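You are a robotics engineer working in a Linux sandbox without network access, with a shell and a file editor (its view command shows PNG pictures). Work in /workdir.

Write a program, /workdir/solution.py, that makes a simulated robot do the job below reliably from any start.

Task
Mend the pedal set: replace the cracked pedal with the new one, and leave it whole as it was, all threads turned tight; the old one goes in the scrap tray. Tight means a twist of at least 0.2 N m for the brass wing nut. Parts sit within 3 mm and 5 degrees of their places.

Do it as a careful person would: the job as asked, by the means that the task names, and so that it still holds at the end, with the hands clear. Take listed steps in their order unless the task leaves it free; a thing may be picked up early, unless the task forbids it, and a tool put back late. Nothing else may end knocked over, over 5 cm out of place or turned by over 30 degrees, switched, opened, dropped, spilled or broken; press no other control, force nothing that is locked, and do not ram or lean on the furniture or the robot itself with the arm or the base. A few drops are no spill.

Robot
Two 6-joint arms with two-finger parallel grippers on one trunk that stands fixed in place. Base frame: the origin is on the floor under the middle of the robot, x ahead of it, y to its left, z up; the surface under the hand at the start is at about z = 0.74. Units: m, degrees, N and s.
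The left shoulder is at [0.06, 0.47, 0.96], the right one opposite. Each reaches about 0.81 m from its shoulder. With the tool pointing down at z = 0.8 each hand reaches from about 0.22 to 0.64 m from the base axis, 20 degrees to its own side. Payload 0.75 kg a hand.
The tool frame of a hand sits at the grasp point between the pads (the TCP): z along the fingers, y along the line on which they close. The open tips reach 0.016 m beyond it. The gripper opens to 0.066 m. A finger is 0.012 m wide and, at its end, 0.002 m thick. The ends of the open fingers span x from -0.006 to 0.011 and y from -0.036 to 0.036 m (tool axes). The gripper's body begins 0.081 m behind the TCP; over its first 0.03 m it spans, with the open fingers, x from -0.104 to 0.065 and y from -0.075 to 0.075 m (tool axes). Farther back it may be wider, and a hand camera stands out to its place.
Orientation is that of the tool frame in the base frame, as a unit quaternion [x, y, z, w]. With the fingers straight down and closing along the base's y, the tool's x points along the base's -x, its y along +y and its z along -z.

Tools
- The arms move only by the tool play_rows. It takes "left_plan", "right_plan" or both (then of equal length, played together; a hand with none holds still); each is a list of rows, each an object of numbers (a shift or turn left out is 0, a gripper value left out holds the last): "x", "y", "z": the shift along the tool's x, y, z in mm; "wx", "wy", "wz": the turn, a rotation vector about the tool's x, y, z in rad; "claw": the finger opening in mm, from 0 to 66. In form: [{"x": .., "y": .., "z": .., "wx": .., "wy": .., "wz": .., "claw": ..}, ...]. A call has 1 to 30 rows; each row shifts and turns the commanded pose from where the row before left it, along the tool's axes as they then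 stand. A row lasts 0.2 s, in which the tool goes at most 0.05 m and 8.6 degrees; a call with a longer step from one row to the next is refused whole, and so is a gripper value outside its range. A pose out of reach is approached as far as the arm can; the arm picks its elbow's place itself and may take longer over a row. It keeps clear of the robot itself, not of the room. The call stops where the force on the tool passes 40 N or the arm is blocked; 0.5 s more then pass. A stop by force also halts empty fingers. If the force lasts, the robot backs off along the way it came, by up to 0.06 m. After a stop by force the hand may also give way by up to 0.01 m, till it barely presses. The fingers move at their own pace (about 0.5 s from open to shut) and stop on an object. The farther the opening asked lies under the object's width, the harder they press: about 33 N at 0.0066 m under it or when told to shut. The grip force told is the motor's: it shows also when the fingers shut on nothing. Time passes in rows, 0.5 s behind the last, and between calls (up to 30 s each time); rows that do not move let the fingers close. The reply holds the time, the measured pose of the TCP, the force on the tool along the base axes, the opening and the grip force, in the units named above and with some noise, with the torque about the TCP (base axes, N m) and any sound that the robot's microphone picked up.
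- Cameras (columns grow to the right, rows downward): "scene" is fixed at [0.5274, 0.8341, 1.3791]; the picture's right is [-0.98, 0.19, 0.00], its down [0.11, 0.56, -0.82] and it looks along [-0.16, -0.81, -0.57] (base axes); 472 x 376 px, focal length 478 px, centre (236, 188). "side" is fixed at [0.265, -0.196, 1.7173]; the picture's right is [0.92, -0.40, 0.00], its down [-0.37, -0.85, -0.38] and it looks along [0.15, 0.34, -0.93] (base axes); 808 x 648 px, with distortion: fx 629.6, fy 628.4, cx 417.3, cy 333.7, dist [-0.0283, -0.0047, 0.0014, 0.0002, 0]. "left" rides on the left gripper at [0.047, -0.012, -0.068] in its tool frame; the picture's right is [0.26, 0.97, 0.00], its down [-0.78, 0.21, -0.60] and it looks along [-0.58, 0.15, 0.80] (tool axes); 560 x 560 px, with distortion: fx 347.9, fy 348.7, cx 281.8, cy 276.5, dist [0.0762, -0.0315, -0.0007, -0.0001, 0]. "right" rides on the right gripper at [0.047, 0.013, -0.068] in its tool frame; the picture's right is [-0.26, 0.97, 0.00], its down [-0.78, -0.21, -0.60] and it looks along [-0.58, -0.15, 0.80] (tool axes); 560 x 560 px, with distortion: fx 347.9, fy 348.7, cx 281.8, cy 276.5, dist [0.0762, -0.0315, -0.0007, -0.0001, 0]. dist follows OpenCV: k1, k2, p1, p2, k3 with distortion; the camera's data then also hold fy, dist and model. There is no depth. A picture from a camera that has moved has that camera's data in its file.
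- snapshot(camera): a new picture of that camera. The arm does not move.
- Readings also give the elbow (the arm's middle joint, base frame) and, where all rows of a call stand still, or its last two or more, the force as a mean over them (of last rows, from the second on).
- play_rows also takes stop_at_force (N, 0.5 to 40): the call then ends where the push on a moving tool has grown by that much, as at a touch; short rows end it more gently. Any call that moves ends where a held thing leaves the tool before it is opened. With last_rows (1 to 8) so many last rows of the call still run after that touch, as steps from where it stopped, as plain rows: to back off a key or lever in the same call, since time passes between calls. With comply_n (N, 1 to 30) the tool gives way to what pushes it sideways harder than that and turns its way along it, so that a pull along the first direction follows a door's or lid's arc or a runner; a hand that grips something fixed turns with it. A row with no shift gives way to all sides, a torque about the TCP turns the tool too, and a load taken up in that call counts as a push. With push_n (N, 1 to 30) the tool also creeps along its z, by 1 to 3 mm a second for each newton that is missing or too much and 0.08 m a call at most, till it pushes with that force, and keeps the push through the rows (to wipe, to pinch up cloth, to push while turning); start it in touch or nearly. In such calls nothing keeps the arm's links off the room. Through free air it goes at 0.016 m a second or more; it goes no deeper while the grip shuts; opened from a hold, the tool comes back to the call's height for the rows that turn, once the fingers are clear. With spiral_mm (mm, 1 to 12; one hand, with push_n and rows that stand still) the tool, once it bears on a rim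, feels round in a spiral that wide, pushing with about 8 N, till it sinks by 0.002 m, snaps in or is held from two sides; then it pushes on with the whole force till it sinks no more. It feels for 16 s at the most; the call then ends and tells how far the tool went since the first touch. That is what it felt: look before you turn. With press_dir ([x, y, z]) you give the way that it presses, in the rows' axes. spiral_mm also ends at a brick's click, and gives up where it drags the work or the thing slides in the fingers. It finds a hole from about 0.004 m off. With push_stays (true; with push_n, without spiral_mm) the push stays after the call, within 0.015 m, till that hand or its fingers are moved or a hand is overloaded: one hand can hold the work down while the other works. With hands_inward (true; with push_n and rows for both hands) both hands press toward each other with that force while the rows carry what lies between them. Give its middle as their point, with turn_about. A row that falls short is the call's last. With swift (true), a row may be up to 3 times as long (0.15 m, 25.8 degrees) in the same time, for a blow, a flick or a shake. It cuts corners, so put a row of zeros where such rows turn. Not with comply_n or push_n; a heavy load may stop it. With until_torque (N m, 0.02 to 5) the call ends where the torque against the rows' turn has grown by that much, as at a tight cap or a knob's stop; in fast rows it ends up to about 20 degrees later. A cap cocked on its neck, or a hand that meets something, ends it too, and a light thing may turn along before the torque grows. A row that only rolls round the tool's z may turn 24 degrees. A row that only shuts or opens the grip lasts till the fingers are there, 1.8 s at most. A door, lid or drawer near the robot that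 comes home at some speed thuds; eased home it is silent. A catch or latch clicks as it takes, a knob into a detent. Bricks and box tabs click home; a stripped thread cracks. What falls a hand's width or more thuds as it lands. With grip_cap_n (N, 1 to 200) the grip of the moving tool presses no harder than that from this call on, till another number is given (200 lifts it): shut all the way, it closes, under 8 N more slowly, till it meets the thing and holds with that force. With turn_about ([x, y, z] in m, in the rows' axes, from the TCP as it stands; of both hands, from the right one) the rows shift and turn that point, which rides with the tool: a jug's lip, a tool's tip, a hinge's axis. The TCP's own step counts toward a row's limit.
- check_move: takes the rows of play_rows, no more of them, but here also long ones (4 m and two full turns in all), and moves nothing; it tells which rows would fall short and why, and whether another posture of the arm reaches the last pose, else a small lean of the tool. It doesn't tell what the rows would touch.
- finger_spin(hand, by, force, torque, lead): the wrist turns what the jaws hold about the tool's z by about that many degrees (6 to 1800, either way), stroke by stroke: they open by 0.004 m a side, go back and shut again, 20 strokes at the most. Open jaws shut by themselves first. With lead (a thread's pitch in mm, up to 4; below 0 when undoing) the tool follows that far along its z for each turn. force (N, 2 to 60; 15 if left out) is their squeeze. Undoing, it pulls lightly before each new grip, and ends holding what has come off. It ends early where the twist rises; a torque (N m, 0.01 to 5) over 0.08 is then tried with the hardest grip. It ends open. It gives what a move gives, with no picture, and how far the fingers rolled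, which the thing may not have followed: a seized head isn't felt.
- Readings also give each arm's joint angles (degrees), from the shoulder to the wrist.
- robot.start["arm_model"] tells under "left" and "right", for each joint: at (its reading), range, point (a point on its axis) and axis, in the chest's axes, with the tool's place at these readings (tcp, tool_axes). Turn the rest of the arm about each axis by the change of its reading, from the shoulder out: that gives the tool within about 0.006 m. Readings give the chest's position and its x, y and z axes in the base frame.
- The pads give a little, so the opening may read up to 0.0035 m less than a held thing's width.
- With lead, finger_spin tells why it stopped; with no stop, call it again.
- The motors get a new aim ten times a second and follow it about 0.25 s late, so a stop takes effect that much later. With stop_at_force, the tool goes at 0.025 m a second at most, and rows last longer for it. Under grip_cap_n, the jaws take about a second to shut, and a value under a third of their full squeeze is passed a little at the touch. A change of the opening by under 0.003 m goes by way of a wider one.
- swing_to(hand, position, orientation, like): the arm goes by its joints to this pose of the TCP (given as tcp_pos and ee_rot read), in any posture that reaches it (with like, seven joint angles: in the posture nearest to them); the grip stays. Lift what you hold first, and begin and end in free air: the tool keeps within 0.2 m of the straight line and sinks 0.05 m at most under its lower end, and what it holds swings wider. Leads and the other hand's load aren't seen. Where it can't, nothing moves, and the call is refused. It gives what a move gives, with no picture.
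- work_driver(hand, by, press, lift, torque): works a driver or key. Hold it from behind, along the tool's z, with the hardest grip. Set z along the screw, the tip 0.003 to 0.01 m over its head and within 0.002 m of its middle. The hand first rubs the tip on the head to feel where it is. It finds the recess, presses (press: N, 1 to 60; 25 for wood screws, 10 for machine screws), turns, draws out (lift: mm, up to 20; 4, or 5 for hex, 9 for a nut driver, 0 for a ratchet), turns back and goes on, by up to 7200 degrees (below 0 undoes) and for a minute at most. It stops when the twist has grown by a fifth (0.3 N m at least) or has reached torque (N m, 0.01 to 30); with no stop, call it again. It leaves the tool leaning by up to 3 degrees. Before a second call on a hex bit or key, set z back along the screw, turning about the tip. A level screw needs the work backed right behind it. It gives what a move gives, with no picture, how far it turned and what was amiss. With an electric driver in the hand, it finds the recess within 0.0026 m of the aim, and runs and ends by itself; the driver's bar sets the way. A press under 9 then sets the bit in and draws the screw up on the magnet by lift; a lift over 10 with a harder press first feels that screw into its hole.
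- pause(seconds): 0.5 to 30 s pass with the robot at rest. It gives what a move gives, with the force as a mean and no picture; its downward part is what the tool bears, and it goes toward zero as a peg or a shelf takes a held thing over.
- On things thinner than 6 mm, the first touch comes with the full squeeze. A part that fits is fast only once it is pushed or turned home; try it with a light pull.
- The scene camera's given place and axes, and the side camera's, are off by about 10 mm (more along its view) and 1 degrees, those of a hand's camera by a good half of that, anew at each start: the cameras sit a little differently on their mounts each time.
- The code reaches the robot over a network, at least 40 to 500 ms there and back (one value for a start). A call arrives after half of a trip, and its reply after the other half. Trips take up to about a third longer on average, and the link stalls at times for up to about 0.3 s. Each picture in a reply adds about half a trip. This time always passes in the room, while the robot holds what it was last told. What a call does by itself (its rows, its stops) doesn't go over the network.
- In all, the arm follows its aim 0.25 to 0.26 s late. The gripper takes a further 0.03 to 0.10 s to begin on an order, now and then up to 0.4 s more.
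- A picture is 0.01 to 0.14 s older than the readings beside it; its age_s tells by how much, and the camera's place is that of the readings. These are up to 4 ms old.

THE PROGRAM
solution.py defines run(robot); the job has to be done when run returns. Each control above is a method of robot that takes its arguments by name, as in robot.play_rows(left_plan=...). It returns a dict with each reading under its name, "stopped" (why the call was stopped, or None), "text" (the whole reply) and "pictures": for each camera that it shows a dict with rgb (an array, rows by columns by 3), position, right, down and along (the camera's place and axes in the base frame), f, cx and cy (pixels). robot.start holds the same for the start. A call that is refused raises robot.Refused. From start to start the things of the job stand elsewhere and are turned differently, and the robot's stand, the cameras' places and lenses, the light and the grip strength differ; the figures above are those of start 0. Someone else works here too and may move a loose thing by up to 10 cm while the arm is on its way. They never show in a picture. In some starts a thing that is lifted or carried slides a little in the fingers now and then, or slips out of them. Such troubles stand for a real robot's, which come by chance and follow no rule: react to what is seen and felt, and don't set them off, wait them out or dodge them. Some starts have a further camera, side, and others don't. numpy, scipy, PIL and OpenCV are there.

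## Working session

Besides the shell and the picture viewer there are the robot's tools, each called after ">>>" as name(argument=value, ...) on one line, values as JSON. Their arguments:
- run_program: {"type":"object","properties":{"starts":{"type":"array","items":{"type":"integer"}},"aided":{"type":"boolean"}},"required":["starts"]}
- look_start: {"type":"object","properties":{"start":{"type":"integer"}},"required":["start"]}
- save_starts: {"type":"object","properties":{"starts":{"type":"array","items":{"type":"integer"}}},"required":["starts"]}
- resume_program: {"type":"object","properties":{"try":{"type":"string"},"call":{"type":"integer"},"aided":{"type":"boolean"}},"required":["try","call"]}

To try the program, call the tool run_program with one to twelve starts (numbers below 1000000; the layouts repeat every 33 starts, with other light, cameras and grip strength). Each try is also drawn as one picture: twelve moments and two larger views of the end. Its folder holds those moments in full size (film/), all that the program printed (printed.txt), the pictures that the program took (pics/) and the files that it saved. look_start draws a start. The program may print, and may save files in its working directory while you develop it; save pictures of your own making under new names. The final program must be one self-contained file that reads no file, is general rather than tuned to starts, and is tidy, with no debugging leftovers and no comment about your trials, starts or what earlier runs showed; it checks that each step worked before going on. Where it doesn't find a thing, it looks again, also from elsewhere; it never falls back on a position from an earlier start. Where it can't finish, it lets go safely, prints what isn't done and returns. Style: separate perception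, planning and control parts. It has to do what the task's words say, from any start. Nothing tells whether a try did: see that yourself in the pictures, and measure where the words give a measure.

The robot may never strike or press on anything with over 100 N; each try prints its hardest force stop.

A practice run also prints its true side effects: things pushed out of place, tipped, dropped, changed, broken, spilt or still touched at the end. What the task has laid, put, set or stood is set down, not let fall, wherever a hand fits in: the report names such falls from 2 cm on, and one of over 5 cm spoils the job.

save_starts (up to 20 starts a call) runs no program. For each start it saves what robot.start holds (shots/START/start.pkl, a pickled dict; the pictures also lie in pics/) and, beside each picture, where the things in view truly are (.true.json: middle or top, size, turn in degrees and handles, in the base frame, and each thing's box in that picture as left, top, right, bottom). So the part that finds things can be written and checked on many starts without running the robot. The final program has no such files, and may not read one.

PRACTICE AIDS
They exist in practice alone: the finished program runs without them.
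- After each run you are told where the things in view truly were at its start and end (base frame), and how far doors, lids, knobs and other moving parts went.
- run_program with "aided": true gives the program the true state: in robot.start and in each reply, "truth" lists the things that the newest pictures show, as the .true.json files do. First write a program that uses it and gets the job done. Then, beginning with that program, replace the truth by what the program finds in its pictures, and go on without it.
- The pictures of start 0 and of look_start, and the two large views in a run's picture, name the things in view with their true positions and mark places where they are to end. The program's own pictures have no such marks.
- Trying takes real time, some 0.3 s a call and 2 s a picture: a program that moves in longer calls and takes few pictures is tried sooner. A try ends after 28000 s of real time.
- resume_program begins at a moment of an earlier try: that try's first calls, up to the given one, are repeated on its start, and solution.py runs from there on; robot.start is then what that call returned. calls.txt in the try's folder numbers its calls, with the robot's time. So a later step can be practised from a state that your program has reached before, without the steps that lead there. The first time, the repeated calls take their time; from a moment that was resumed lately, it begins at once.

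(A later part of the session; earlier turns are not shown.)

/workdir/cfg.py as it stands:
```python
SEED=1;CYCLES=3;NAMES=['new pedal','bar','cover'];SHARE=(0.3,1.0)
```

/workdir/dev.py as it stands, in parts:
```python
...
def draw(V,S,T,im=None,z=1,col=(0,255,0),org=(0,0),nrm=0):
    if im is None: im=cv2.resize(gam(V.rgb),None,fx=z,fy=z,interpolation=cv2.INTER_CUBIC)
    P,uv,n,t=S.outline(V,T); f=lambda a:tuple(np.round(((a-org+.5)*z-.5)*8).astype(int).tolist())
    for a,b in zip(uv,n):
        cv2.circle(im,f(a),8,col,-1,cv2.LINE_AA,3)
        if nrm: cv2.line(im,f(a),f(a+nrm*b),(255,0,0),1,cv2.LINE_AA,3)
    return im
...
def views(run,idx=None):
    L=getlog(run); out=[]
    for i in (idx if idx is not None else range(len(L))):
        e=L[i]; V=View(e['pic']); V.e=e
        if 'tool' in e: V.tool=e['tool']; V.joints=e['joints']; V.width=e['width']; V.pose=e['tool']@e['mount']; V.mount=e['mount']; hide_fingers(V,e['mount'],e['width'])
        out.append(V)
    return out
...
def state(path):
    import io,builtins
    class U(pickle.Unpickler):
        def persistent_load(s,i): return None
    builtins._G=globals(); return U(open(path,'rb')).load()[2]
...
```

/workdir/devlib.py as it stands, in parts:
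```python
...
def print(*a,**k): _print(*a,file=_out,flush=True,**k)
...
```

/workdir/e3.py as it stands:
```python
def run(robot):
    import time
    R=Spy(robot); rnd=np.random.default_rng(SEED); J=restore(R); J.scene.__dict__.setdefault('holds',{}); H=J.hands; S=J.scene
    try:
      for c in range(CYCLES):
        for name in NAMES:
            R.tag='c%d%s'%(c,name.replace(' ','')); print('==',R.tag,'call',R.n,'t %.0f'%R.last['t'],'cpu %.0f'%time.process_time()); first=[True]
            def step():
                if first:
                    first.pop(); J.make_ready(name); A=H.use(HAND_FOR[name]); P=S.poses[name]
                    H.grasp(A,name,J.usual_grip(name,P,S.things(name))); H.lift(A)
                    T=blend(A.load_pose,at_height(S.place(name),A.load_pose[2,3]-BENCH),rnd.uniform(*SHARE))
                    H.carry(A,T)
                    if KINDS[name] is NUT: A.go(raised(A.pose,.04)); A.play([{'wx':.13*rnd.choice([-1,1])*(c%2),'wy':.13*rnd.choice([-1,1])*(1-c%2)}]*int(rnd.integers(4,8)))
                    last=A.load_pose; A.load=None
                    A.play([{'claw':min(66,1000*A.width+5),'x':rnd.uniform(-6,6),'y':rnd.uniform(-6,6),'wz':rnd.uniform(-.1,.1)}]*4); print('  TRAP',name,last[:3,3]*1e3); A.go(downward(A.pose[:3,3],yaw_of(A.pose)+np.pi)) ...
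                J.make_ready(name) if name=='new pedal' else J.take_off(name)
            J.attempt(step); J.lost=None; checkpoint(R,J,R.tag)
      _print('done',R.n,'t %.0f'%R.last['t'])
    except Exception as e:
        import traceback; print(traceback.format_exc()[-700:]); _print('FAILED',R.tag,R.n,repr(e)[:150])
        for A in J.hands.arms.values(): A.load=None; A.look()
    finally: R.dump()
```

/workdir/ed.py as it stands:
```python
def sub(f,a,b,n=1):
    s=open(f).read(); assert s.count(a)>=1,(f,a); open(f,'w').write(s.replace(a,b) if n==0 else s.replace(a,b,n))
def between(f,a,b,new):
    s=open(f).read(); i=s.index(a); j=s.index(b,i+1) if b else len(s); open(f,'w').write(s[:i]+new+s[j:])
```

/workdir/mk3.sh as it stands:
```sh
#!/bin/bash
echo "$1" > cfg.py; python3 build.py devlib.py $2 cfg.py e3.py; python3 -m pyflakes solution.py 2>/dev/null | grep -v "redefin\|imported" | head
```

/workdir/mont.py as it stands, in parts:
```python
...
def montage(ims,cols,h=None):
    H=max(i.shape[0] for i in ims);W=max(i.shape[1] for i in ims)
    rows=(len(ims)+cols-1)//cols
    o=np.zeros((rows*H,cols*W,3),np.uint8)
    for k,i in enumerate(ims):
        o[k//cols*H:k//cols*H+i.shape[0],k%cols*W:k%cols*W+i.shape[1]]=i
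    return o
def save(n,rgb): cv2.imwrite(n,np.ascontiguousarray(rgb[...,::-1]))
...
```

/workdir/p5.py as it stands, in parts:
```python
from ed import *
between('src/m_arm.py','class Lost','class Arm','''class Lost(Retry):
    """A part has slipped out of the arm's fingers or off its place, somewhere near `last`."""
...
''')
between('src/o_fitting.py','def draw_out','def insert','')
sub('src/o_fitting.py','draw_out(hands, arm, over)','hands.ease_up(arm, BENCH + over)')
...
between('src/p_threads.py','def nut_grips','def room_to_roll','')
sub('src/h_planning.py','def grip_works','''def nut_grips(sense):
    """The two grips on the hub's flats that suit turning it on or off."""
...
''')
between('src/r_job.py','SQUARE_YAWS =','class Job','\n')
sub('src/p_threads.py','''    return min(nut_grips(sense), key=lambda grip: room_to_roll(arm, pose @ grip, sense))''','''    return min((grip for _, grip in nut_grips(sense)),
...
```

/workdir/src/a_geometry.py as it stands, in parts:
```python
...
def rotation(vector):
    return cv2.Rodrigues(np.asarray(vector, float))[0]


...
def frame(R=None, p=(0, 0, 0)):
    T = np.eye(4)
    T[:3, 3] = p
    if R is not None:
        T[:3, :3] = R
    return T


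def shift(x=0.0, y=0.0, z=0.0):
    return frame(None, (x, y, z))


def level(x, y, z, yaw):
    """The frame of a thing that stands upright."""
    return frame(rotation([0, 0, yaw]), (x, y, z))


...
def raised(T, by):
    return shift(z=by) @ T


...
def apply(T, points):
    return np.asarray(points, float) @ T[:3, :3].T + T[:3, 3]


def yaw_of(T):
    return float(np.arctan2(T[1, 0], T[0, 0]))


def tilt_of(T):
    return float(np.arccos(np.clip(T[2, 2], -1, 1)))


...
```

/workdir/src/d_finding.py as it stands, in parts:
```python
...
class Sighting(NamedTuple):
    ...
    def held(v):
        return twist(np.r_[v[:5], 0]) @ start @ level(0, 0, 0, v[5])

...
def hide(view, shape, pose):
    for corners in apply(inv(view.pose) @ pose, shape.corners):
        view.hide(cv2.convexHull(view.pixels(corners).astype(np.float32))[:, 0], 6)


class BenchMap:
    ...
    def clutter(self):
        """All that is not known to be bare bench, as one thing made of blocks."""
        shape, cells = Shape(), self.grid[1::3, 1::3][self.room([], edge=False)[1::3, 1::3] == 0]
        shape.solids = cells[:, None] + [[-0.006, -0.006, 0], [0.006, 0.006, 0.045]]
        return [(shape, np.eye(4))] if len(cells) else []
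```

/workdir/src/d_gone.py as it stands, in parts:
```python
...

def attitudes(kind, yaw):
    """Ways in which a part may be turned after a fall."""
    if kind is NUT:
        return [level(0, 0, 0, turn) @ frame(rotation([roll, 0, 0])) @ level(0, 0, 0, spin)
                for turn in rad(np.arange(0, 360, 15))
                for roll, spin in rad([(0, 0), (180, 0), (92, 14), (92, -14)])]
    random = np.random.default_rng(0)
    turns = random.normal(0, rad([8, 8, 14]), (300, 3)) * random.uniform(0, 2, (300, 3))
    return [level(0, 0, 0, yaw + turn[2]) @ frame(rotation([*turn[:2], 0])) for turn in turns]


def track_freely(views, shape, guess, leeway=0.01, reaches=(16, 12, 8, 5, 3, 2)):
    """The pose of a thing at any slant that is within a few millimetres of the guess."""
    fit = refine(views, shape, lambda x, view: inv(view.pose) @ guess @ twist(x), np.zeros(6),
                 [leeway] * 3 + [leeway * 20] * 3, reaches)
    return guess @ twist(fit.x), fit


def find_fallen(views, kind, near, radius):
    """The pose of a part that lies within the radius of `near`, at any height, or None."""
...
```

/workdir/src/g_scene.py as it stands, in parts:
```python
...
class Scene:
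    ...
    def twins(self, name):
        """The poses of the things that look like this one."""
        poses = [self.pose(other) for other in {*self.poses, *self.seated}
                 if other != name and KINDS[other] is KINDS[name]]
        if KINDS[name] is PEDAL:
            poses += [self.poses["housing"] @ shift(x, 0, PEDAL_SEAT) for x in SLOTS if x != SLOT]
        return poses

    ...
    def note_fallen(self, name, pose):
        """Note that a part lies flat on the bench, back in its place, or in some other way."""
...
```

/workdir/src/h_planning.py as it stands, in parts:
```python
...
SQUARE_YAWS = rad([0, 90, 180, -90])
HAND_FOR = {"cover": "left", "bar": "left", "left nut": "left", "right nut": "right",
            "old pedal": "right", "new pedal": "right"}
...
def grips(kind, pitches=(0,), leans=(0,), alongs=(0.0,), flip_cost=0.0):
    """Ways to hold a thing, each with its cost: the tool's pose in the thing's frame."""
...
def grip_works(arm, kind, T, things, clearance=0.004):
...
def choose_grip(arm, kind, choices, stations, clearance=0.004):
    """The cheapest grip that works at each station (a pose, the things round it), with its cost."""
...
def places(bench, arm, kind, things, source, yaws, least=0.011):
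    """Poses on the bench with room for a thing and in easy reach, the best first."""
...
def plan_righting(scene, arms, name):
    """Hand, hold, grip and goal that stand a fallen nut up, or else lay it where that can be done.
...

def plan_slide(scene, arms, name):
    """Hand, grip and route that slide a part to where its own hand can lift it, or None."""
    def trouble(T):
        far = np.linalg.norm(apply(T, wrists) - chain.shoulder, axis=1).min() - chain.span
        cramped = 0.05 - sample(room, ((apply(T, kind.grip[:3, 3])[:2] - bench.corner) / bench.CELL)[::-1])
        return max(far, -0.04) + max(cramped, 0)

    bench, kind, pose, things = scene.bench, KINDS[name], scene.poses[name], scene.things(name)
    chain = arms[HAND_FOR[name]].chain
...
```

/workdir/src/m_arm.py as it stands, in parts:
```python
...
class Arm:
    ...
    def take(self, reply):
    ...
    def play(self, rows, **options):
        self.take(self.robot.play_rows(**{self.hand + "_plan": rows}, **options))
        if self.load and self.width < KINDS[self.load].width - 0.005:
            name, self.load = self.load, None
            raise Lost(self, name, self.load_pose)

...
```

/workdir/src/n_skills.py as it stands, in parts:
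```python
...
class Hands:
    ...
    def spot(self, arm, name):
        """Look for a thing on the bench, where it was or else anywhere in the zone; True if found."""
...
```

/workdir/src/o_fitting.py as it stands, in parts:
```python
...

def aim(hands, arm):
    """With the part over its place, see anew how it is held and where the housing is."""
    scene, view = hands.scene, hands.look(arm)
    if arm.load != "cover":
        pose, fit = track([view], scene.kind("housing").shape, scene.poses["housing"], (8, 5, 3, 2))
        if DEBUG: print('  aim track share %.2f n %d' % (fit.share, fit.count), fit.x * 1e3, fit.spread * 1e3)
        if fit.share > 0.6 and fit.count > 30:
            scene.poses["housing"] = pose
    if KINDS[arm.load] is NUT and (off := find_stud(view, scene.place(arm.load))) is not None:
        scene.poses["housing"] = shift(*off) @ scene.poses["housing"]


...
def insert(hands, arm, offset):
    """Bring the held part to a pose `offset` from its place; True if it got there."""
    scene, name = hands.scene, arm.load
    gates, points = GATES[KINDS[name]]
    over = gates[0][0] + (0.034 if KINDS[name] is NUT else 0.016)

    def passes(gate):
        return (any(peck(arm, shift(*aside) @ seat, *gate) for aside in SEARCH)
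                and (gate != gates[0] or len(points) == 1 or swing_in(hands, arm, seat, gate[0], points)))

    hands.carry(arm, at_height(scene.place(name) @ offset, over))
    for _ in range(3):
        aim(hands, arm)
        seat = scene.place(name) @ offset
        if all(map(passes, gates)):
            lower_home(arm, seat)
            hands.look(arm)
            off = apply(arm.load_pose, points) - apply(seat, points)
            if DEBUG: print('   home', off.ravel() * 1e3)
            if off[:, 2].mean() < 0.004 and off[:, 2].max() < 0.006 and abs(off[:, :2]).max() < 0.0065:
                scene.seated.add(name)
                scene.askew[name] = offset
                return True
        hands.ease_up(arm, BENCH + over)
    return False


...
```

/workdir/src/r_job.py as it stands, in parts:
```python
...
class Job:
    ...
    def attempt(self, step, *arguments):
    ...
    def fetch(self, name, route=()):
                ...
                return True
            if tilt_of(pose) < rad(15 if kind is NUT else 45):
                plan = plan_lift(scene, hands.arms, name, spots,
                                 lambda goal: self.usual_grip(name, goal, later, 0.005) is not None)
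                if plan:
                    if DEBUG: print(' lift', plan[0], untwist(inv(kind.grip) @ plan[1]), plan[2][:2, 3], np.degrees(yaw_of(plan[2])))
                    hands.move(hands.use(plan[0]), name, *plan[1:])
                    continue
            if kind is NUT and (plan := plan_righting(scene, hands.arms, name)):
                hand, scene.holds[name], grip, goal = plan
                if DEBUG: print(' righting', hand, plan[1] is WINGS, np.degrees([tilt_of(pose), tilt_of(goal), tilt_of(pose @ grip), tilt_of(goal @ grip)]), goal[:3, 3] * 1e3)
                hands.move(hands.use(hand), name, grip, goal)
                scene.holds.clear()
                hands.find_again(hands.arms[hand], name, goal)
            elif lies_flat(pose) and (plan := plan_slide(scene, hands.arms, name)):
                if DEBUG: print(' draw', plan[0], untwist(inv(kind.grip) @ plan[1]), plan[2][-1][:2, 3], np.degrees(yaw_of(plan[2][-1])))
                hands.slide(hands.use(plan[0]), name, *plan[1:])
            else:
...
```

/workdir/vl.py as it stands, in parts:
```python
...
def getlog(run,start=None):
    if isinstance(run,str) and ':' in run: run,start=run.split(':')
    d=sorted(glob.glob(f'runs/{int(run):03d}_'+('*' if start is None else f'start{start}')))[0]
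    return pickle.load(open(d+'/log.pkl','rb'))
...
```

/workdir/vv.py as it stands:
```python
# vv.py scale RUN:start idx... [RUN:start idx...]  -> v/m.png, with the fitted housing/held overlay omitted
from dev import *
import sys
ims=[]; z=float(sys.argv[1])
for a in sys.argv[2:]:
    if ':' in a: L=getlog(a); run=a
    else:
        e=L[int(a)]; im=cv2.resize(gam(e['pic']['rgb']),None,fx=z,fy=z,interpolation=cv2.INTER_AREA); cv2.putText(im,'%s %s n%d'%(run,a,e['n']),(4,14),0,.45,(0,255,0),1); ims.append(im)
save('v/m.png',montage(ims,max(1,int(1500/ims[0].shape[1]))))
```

```bash
cd /workdir; python3 - <<'E'
from ed import *
sub('src/o_fitting.py',"""        aim(hands, arm)
        seat =""","""        aim(hands, arm)
        if -arm.held[2, 2] < np.cos(rad(12)):
            break
        seat =""")
sub('src/o_fitting.py','''"""Bring the held part to a pose `offset` from its place; True if it got there."""''','''"""Bring the held part to a pose `offset` from its place; True if it got there.

    A part that has swivelled much between the fingers is not tried.
    """''')
sub('e3.py',"J.attempt(step)","J.attempt(step); H.spot(H.use('right'),'housing'); print(' housing',S.poses['housing'][:2,3]*1e3,np.degrees(yaw_of(S.poses['housing'])))")
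E
./mk3.sh "SEED=1;CYCLES=4;NAMES=['new pedal','bar','cover'];SHARE=(0.2,1.0)" runs/036_start27/state_8.pkl; (OUT=v/dry.png python3 dry.py > dry.out 2>&1 &)
```

```text
(no output)
```

>>> resume_program(try="036_start27", call=454)

```text
start 27: the program ran to its end; ended at 1418 s after 277 calls; force stops 0; side effects: none; picture: runs/038_start27/film.png
truly, at the start (base frame, m): pedal housing middle [0.45, 0.276, 0.783], turned -75.0 degrees; left pedal middle [0.404, 0.332, 0.779], turned -75.0 degrees; middle pedal middle [0.421, 0.268, 0.779], turned -75.0 degrees; new pedal middle [0.508, -0.016, 0.75], turned -102.0 degrees; housing cover middle [0.45, 0.276, 0.815], turned -75.0 degrees; brass wing nut middle [0.443, 0.369, 0.822], turned -75.0 degrees; brass wing nut middle [0.492, 0.192, 0.822], turned -75.0 degrees; cracked pedal middle [0.439, 0.204, 0.779], turned -75.0 degrees; brass scrap top [0.477, -0.202, 0.744], turned -90.0 degrees; felt hammer head middle [0.388, 0.565, 0.779], turned -90.0 degrees; felt hammer head middle [0.388, 0.597, 0.779], turned -90.0 degrees; felt hammer head middle [0.388, 0.629, 0.779], turned -90.0 degrees; hammer rest rail middle [0.482, 0.492, 0.748], turned -1.0 degrees; felt hammer head middle [0.388, 0.661, 0.779], turned -90.0 degrees; scrap tray middle [0.477, -0.202, 0.754], turned -90.0 degrees; head rack middle [0.384, 0.645, 0.761], turned -90.0 degrees
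truly, at the end (base frame, m): pedal housing middle [0.355, 0.079, 0.783], turned -93.0 degrees; left pedal middle [0.329, 0.147, 0.779], turned -93.0 degrees; middle pedal middle [0.326, 0.081, 0.779], turned -93.0 degrees; new pedal middle [0.351, -0.021, 0.8], turned 87.0 degrees; keeper bar middle [0.393, 0.412, 0.746], turned 178.0 degrees; housing cover middle [0.414, 0.301, 0.759], turned 178.0 degrees; brass wing nut middle [0.486, 0.189, 0.749], turned -1.0 degrees; brass wing nut middle [0.282, -0.179, 0.749], turned -91.0 degrees; cracked pedal middle [0.479, -0.2, 0.754], turned -90.0 degrees; brass scrap top [0.477, -0.202, 0.744], turned -90.0 degrees; felt hammer head middle [0.388, 0.565, 0.779], turned -90.0 degrees; white mailer left front ear middle [0.318, -0.464, 0.741], turned to -0.0 degrees (shut 90.0, open 0.0); felt hammer head middle [0.388, 0.597, 0.779], turned -90.0 degrees; white mailer front wall middle [0.318, -0.58, 0.741], turned to 0.0 degrees (shut 90.0, open 0.0); white mailer left outer wall middle [0.405, -0.457, 0.741], turned to -0.0 degrees (shut 90.0, open 0.0); felt hammer head middle [0.388, 0.629, 0.779], turned -90.0 degrees
truly, parts that move: white mailer left inner wall turns from 90 (shut) to 0 (open) degrees: 0 at the start, 0 to 0 on the way, 0 at the end; white mailer left wall top turns from 90 (shut) to 0 (open) degrees: 0 at the start, 0 to 0 on the way, 0 at the end; white mailer left back ear turns from 90 (shut) to 0 (open) degrees: 0 at the start, 0 to 0 on the way, 0 at the end; white mailer left front ear turns from 90 (shut) to 0 (open) degrees: -0 at the start, -0 to -0 on the way, -0 at the end; white mailer front wall turns from 90 (shut) to 0 (open) degrees: 0 at the start, 0 to 0 on the way, 0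 at the end; white mailer left outer wall turns from 90 (shut) to 0 (open) degrees: -0 at the start, -0 to -0 on the way, -0 at the end
FAILED c1newpedal 729 Stuck('the new pedal cannot be taken from where it lies')
```

```bash
cd /workdir; grep -v "^   ease\|  along\|  width\|  pins\|recheck\|held firm 0.[6-9]" runs/038_start27/trace.txt | cut -c1-165 | head -90; grep -c . dry.out; grep -v "\[\]" dry.out | cut -c1-150 | head; python3 vv.py 0.66 38:27 -3 -4 -5 -6
```

```text
== c0newpedal call 454 t 813 cpu 1
 seek new pedal True (array([426.45, -97.34]), '-91.2', '1.00')
  reach new pedal [ 0.48  0.53  0.25 -2.34 -0.03  3.06]
  TRAP new pedal [377.9  -21.23 841.94]
again: the new pedal is not where it should be
CHECKPOINT drop480 call 480
 seek housing True (array([353.95,  88.93]), '-91.5', '0.93')
  fallen [379.94 -19.72 797.23] -91 1 0.74 277 [0.71 0.81 0.7 ] 30 next 0.38
 lift right [-0.01  0.    0.    0.    0.    3.14] [ 0.37 -0.1 ] 90.0
  track freely 0.94 n 101 [  0.93  -0.64  -1.13  28.24 -30.61 -13.58] [0.34 0.5  0.54 5.01 7.26 1.59]
  reach new pedal [ 0.42  0.61  0.28  1.8   1.41 -0.53]
  lay new pedal [ 0.55 -0.79  0.87 -2.12 -2.57  2.8 ] [-2.5 -2.4  3.5]
 seek new pedal True (array([371.76, -97.52]), '90.4', '1.00')
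 seek housing True (array([353.44,  88.95]), '-91.6', '0.93')
 housing [353.44  88.95] -91.55546154122413
CHECKPOINT c0newpedal call 522
== c0bar call 522 t 944 cpu 23
 seek bar True (array([383.12, 419.65]), '-179.8', '1.00')
  reach bar [-0.36  0.13  0.11 -1.46  0.36  5.5 ]
  TRAP bar [377.74 268.65 836.79]
again: the bar is not where it should be
CHECKPOINT drop540 call 540
 seek housing True (array([351.13,  84.87]), '-91.1', '0.90')
  fallen [374.59 271.87 786.9 ] -138 6 1.00 432 [1. 1. 1.] 29 next 0.52
 lift left [0.   0.   0.   0.   0.   3.14] [0.38 0.42] 180.0
  track freely 0.98 n 95 [ 0.23  0.4   1.03  6.44 -8.5   3.27] [ 0.57  0.36  0.43 17.47  5.31  1.44]
  reach bar [ 0.32 -0.55 -0.53  3.64  3.64  3.14]
  lay bar [ 1.15  0.88 -0.31  1.49 -7.08  0.88] [-1.1 -1.2  3.9]
 seek bar True (array([381.83, 419.16]), '179.8', '1.00')
 seek housing True (array([354.45,  88.18]), '-91.6', '0.78')
 housing [354.45  88.18] -91.56106458121059
CHECKPOINT c0bar call 581
== c0cover call 581 t 1061 cpu 45
 seek cover True (array([407.41, 307.22]), '-179.9', '1.00')
  reach cover [ 0.61  0.55  0.53 -2.26 -2.36 -0.93]
  TRAP cover [371.12 166.36 836.39]
again: the cover is not where it should be
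CHECKPOINT drop602 call 602
 seek housing True None
 seek housing False None
 seek housing False (array([351.91,  84.28]), '-91.2', '0.48')
 seek housing True None
 seek housing False None
  fallen [367.43 168.83 822.85] -122 17 0.98 485 [0.98 0.97 0.98] 24 next 0.00
 lift left [0.   0.   0.   0.   0.   3.14] [0.41 0.31] 180.0
  track freely 0.94 n 107 [-0.39 -0.23 -0.23 -2.45 -0.79  0.07] [0.34 0.34 0.3  1.62 1.54 1.44]
  reach cover [ 0.05 -0.26  0.59 -0.17 -1.26  0.75]
  lay cover [ 0.91 -0.05 -0.43 -3.23 -1.41 -0.52] [-3.8  2.   0.9]
 seek cover True (array([405.57, 307.83]), '179.9', '1.00')
 seek housing True (array([354.34,  88.16]), '-91.6', '0.77')
 housing [354.34  88.16] -91.55539041584716
CHECKPOINT c0cover call 653
== c1newpedal call 653 t 1211 cpu 69
 seek new pedal True (array([374.74, -99.36]), '90.5', '1.00')
  reach new pedal [-0.74  0.84 -0.28 -3.6  -4.05 -1.15]
  TRAP new pedal [362.21 -41.63 841.77]
again: the new pedal is not where it should be
CHECKPOINT drop679 call 679
 seek housing True (array([354.28,  88.86]), '-91.5', '0.94')
  fallen [361.36 -24.34 748.34] 176 8 0.58 201 [0.27 0.75 0.7 ] 1 next 0.51
 seek new pedal True None
 seek new pedal False None
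 seek new pedal False None
 seek new pedal False None
  fallen [411.78  59.89 738.71] 179 10 0.54 161 [0.62 0.4  0.6 ] 1 next 0.47
  fallen [415.84  47.35 765.76] -178 63 0.54 173 [0.54 0.66 0.42] 1 next 0.49
  fallen [368.58   0.93 785.64] 172 45 0.62 199 [0.72 0.53 0.64] 1 next 0.56
Traceback (most recent call last):
  File "solution.py", line 2733, in run
    J.attempt(step); H.spot(H.use('right'),'housing'); print(' housing',S.poses['housing'][:2,3]*1e3,np.degrees(yaw_of(S.poses['housing']))); J.lost=None; checkpoint
    ~~~~~~~~~^^^^^^
  File "solution.py", line 2399, in attempt
    return step(*arguments)
  File "solution.py", line 2732, in step
    J.make_ready(name) if name=='new pedal' else J.take_off(name)
    ~~~~~~~~~~~~^^^^^^
  File "solution.py", line 2591, in make_ready
    raise Stuck(f"the {name} cannot be taken from where it lies")
<run_path>.Stuck: the new pedal cannot be taken from where it lies

33
0 22s ['slide left new pedal']
22 12s ['slide right new pedal']
24 15s ['slide right new pedal', 'slide left new pedal']
```

View /workdir/v/m.png

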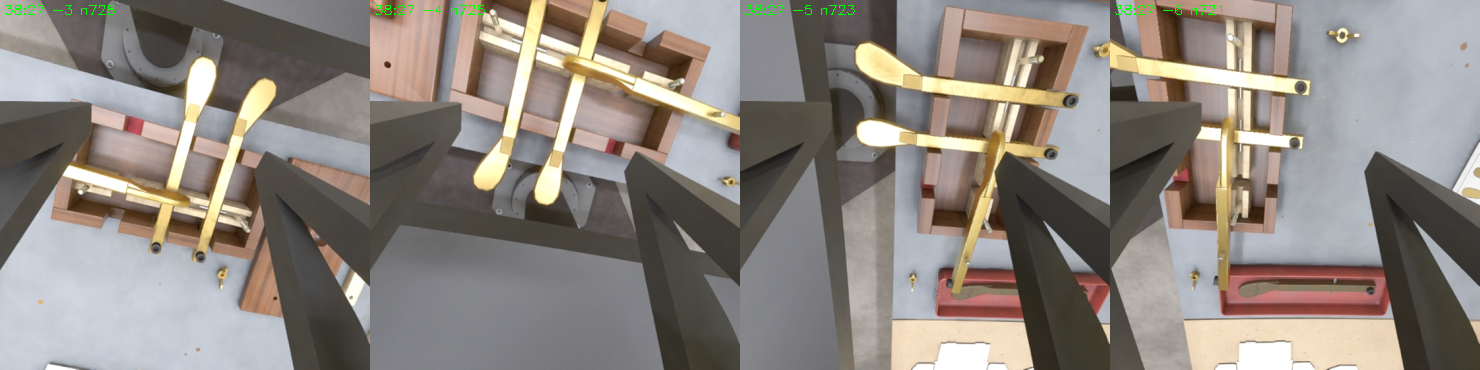

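```bash
cd /workdir; python3 - <<'E'
from ed import *
between('src/d_gone.py',"    random = np.random.default_rng(0)","def track_freely",'''    random = np.random.default_rng(0)
    turns = random.normal(0, rad([8, 8, 14]), (600, 3)) * random.uniform(0, 2, (600, 3))
    rolls = [0] * 300 + [-80, 80] * 150 * (kind is not COVER)
    return [level(0, 0, 0, yaw + turn[2]) @ frame(rotation([*turn[:2], 0])) @ rolled(kind, rad(roll))
            for turn, roll in zip(turns, rolls)]


''')
sub('src/d_gone.py','def attitudes(kind, yaw):','''def rolled(kind, angle):
    """The frame of a pedal or the bar after a roll about its length."""
    return shift(z=0.006) @ frame(rotation(angle * kind.grip[:3, 0])) @ shift(z=-0.006)


def attitudes(kind, yaw):''')
sub('src/h_planning.py','def plan_slide(','''def plan_toppling(scene, arms, name):
    """Hand, hold, grip and goal that set a long part down aslant, so that it falls off its side."""
    kind, pose, things = KINDS[name], scene.poses[name], scene.things(name)
    obstacles, hold = things + scene.bench.clutter(), replace(kind, width=0.012, opening=0.034)
    side = max((-1, 1), key=lambda side: (pose @ rolled(kind, side * np.pi / 2))[2, 2])
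    ways = [(cost, rolled(kind, side * np.pi / 2) @ grip) for cost, grip in
            grips(hold, range(-30, 31, 10), (0, -12, 12), (0, -0.012, -0.025, -0.04, 0.06))]
    for hand in sorted(arms, key=lambda hand: hand != HAND_FOR[name]):
        arm = arms[hand]
        choices = [way for way in ways if grip_works(arm, hold, pose @ way[1], obstacles, 0.002)]
        spots = places(scene.bench, arm, kind, things, pose, SQUARE_YAWS)
        for spot in islice(spots, 300) if choices else ():
            goal = spot @ rolled(kind, -side * rad(57))
            goal = raised(goal, BENCH - apply(goal, kind.shape.points)[:, 2].min())
            if (grip := choose_grip(arm, hold, choices, [(pose, []), (goal, obstacles)])[1]) is not None:
                return hand, hold, grip, goal
    return None


def plan_slide(''')
sub('src/r_job.py',"""            if kind is NUT and (plan := plan_righting(scene, hands.arms, name)):
""","""            planner = plan_righting if kind is NUT else plan_toppling
            if (kind is NUT or tilt_of(pose) > rad(45)) and (plan := planner(scene, hands.arms, name)):
""")
sub('src/m_arm.py',"""        self.take(self.robot.play_rows(**{self.hand + "_plan": rows}, **options))
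        if self.load and self.width < KINDS[self.load].width - 0.005:""","""        before = self.width
        self.take(self.robot.play_rows(**{self.hand + "_plan": rows}, **options))
        if self.load and self.width < max(min(KINDS[self.load].width, before) - 0.005, 0.005):""")
E
cat > t51.py <<'E'
from dev import *
import dev,time
dev.DEBUG=1
J=state('runs/038_start27/state_drop679.pkl'); S=J.scene; arm,name,last=J.lost
L=getlog('38:27'); idx=[i for i,e in enumerate(L) if e['n']>679][1:4]; V=views('38:27',idx)
for v in V:
    v.front=S.bench.front
    for t in S.twins(name): hide(v,PEDAL.shape,t)
t=time.time(); P=find_fallen(V,PEDAL,last,.12); print(time.time()-t, np.degrees(yaw_of(last)))
S.note_fallen(name,P); t=time.time(); p=plan_toppling(S,J.hands.arms,name); print(time.time()-t,p and (p[0],p[2][:3,3],p[3][:3,3],np.degrees([tilt_of(P@p[2]),tilt_of(p[3]@p[2]),yaw_of(p[3])])))
save('v/m.png',montage([draw(v,PEDAL.shape,inv(v.pose)@P) for v in V],3))
E
python3 t51.py
```

```text
  fallen [359.321 -75.176 789.305] 81 91 0.63 182 [0.681 0.67  0.538] 1 next 0.52
24.028472661972046 172.82949778181384
0.5251176357269287 ('right', array([-0.012, -0.015,  0.006]), array([ 0.367, -0.105,  0.766]), array([167.445, 147.   ,  90.   ]))
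```

View /workdir/v/m.png

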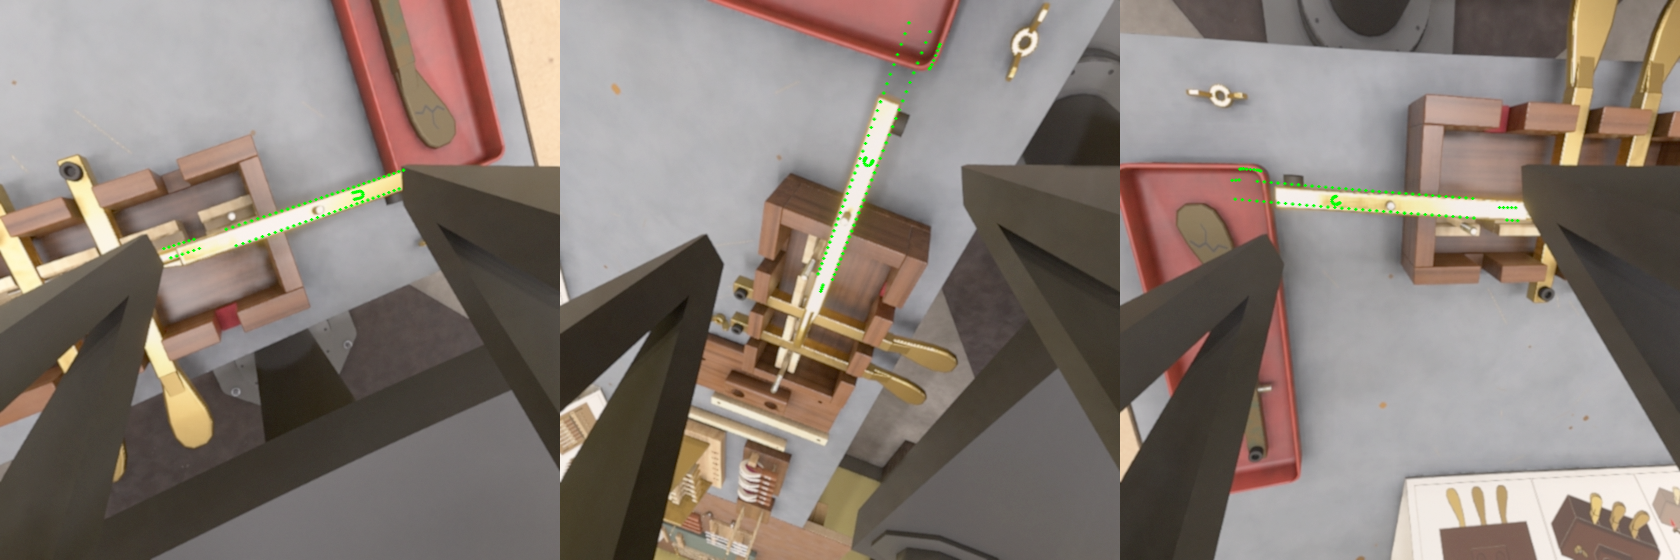

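```bash
cd /workdir && ls && wc -l src/*.py && cat mk.sh && cat build.py && cat e.py
```

```text
build.py
cfg.py
close.pkl
ctl.py
dev.py
devlib.py
dry.out
dry.py
e.py
e2.py
e3.py
ed.py
fall.py
fing.py
fing2.py
fing3.py
fm.pkl
fr.npy
fr.py
g.npy
g1.pkl
g1.py
g2.pkl
g2.py
g3.py
g4.pkl
g4.py
geo.py
inhand.pkl
mk.sh
mk3.sh
mont.py
nom.pkl
p1.py
p2.py
p3.py
p4.py
p5.py
pics
reach.py
runs
shots
solution.py
src
src_bak3
src_bak4
src_bak5
src_bak6
start0
t1.py
t10.py
t11.py
t12.py
t13.py
t14.py
t15.py
t16.py
t17.py
t18.py
t19.py
t2.py
t20.py
t21.py
t22.py
t23.py
t24.py
t25.py
t26.py
t27.py
t28.py
t29.py
t3.py
t30.py
t31.py
t32.py
t33.py
t34.py
t35.py
t36.py
t37.py
t38.py
t39.py
t4.py
t40.py
t41.py
t42.py
t43.py
t44.py
t45.py
t46.py
t47.py
t48.py
t49.py
t5.py
t50.py
t51.py
t6.py
t7.py
t8.py
t9.py
tab.py
tr.sh
v
vc.py
vis.py
vl.py
vv.py
x28.py
xl.py
xlib.py
   143 src/a_geometry.py
   259 src/b_vision.py
   212 src/c_models.py
   348 src/d_finding.py
    90 src/d_gone.py
    81 src/e_hand_eye.py
    77 src/g_scene.py
   356 src/h_planning.py
   230 src/m_arm.py
   355 src/n_skills.py
   131 src/o_fitting.py
   106 src/p_threads.py
   281 src/r_job.py
  2669 total
#!/bin/bash
# mk.sh "python settings" [state.pkl]
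echo "$1" > cfg.py; python3 build.py devlib.py $2 cfg.py e.py; python3 -m pyflakes solution.py 2>/dev/null | grep -v "redefin\|imported" | head
import glob,sys,base64,zlib
HEAD='''from dataclasses import dataclass, replace
from functools import cache
from itertools import islice, product
from typing import NamedTuple

import cv2
import numpy as np
from scipy.optimize import least_squares
from scipy.spatial.transform import Rotation

'''
def source(extra=()):
    out=HEAD+''.join(open(f).read() for f in sorted(glob.glob('src/*.py')))
    for f in extra:
        if f.endswith('.pkl'): out+='STATE=%r\n'%base64.b64encode(zlib.compress(open(f,'rb').read())).decode()
        else: out+=open(f).read()
    return out
if __name__=='__main__': open('solution.py','w').write(source(sys.argv[1:]).rstrip()+'\n')
import random
TRAP={'on':0,'left':None}; DROPS=globals().get('DROPS',()); LAST=globals().get('LAST',99)
_play=Arm.play
def _trapped(self,rows,**o):
    if TRAP['on'] and self.load and TRAP['left'] is not None:
        if TRAP['left']<len(rows):
            k=TRAP['left']; TRAP['left']=None; rows=[dict(r) for r in rows[:k+3]]; rows[k]['claw']=min(66,1000*self.width+5)
            name=self.load; self.load=None; _play(self,rows); _play(self,[{'claw':0}]); print('  TRAP',name); raise Lost(self,name,self.load_pose)
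        TRAP['left']-=len(rows)
    _play(self,rows,**o)
Arm.play=_trapped
def _wrap(f):
    def g(*a):
        TRAP['on']+=1
        try: return f(*a)
        finally: TRAP['on']-=1
    return g
Hands.lift=_wrap(Hands.lift); Hands.carry=_wrap(Hands.carry)
def run(robot):
    import time
    R=Spy(robot); rnd=random.Random(str(robot.start['left_tcp_pos'])+str(robot.start['right_tcp_pos']))
    try:
        J=restore(R) if 'STATE' in globals() else Job(R); J.k=getattr(J,'k',0); J.scene.__dict__.setdefault('holds',{})
        if getattr(J,'lost',None): J.hands.withdraw(J.lost[0]); J.hands.find_again(*J.lost); J.lost=None
        for words,step,*a in J.steps()[J.k:LAST]:
            R.tag=step.__name__+''.join('_'+x.replace(' ','') for x in a)
            print('==',R.tag,'call',R.n,'t %.0f'%R.last['t'],'cpu %.0f'%time.process_time())
            TRAP['left']=rnd.randint(2,22) if J.k+1 in DROPS else None
            J.attempt(step,*a); J.lost=None; J.k+=1; checkpoint(R,J,str(J.k))
        if J.k==14: J.clear_hands()
        _print('done',R.n,'t %.0f'%R.last['t'])
    except Exception as e:
        import traceback; print(traceback.format_exc()[-700:]); _print('FAILED',R.tag,R.n,repr(e)[:150])
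        for A in J.hands.arms.values(): A.load=None; A.look()
    finally: R.dump()
```

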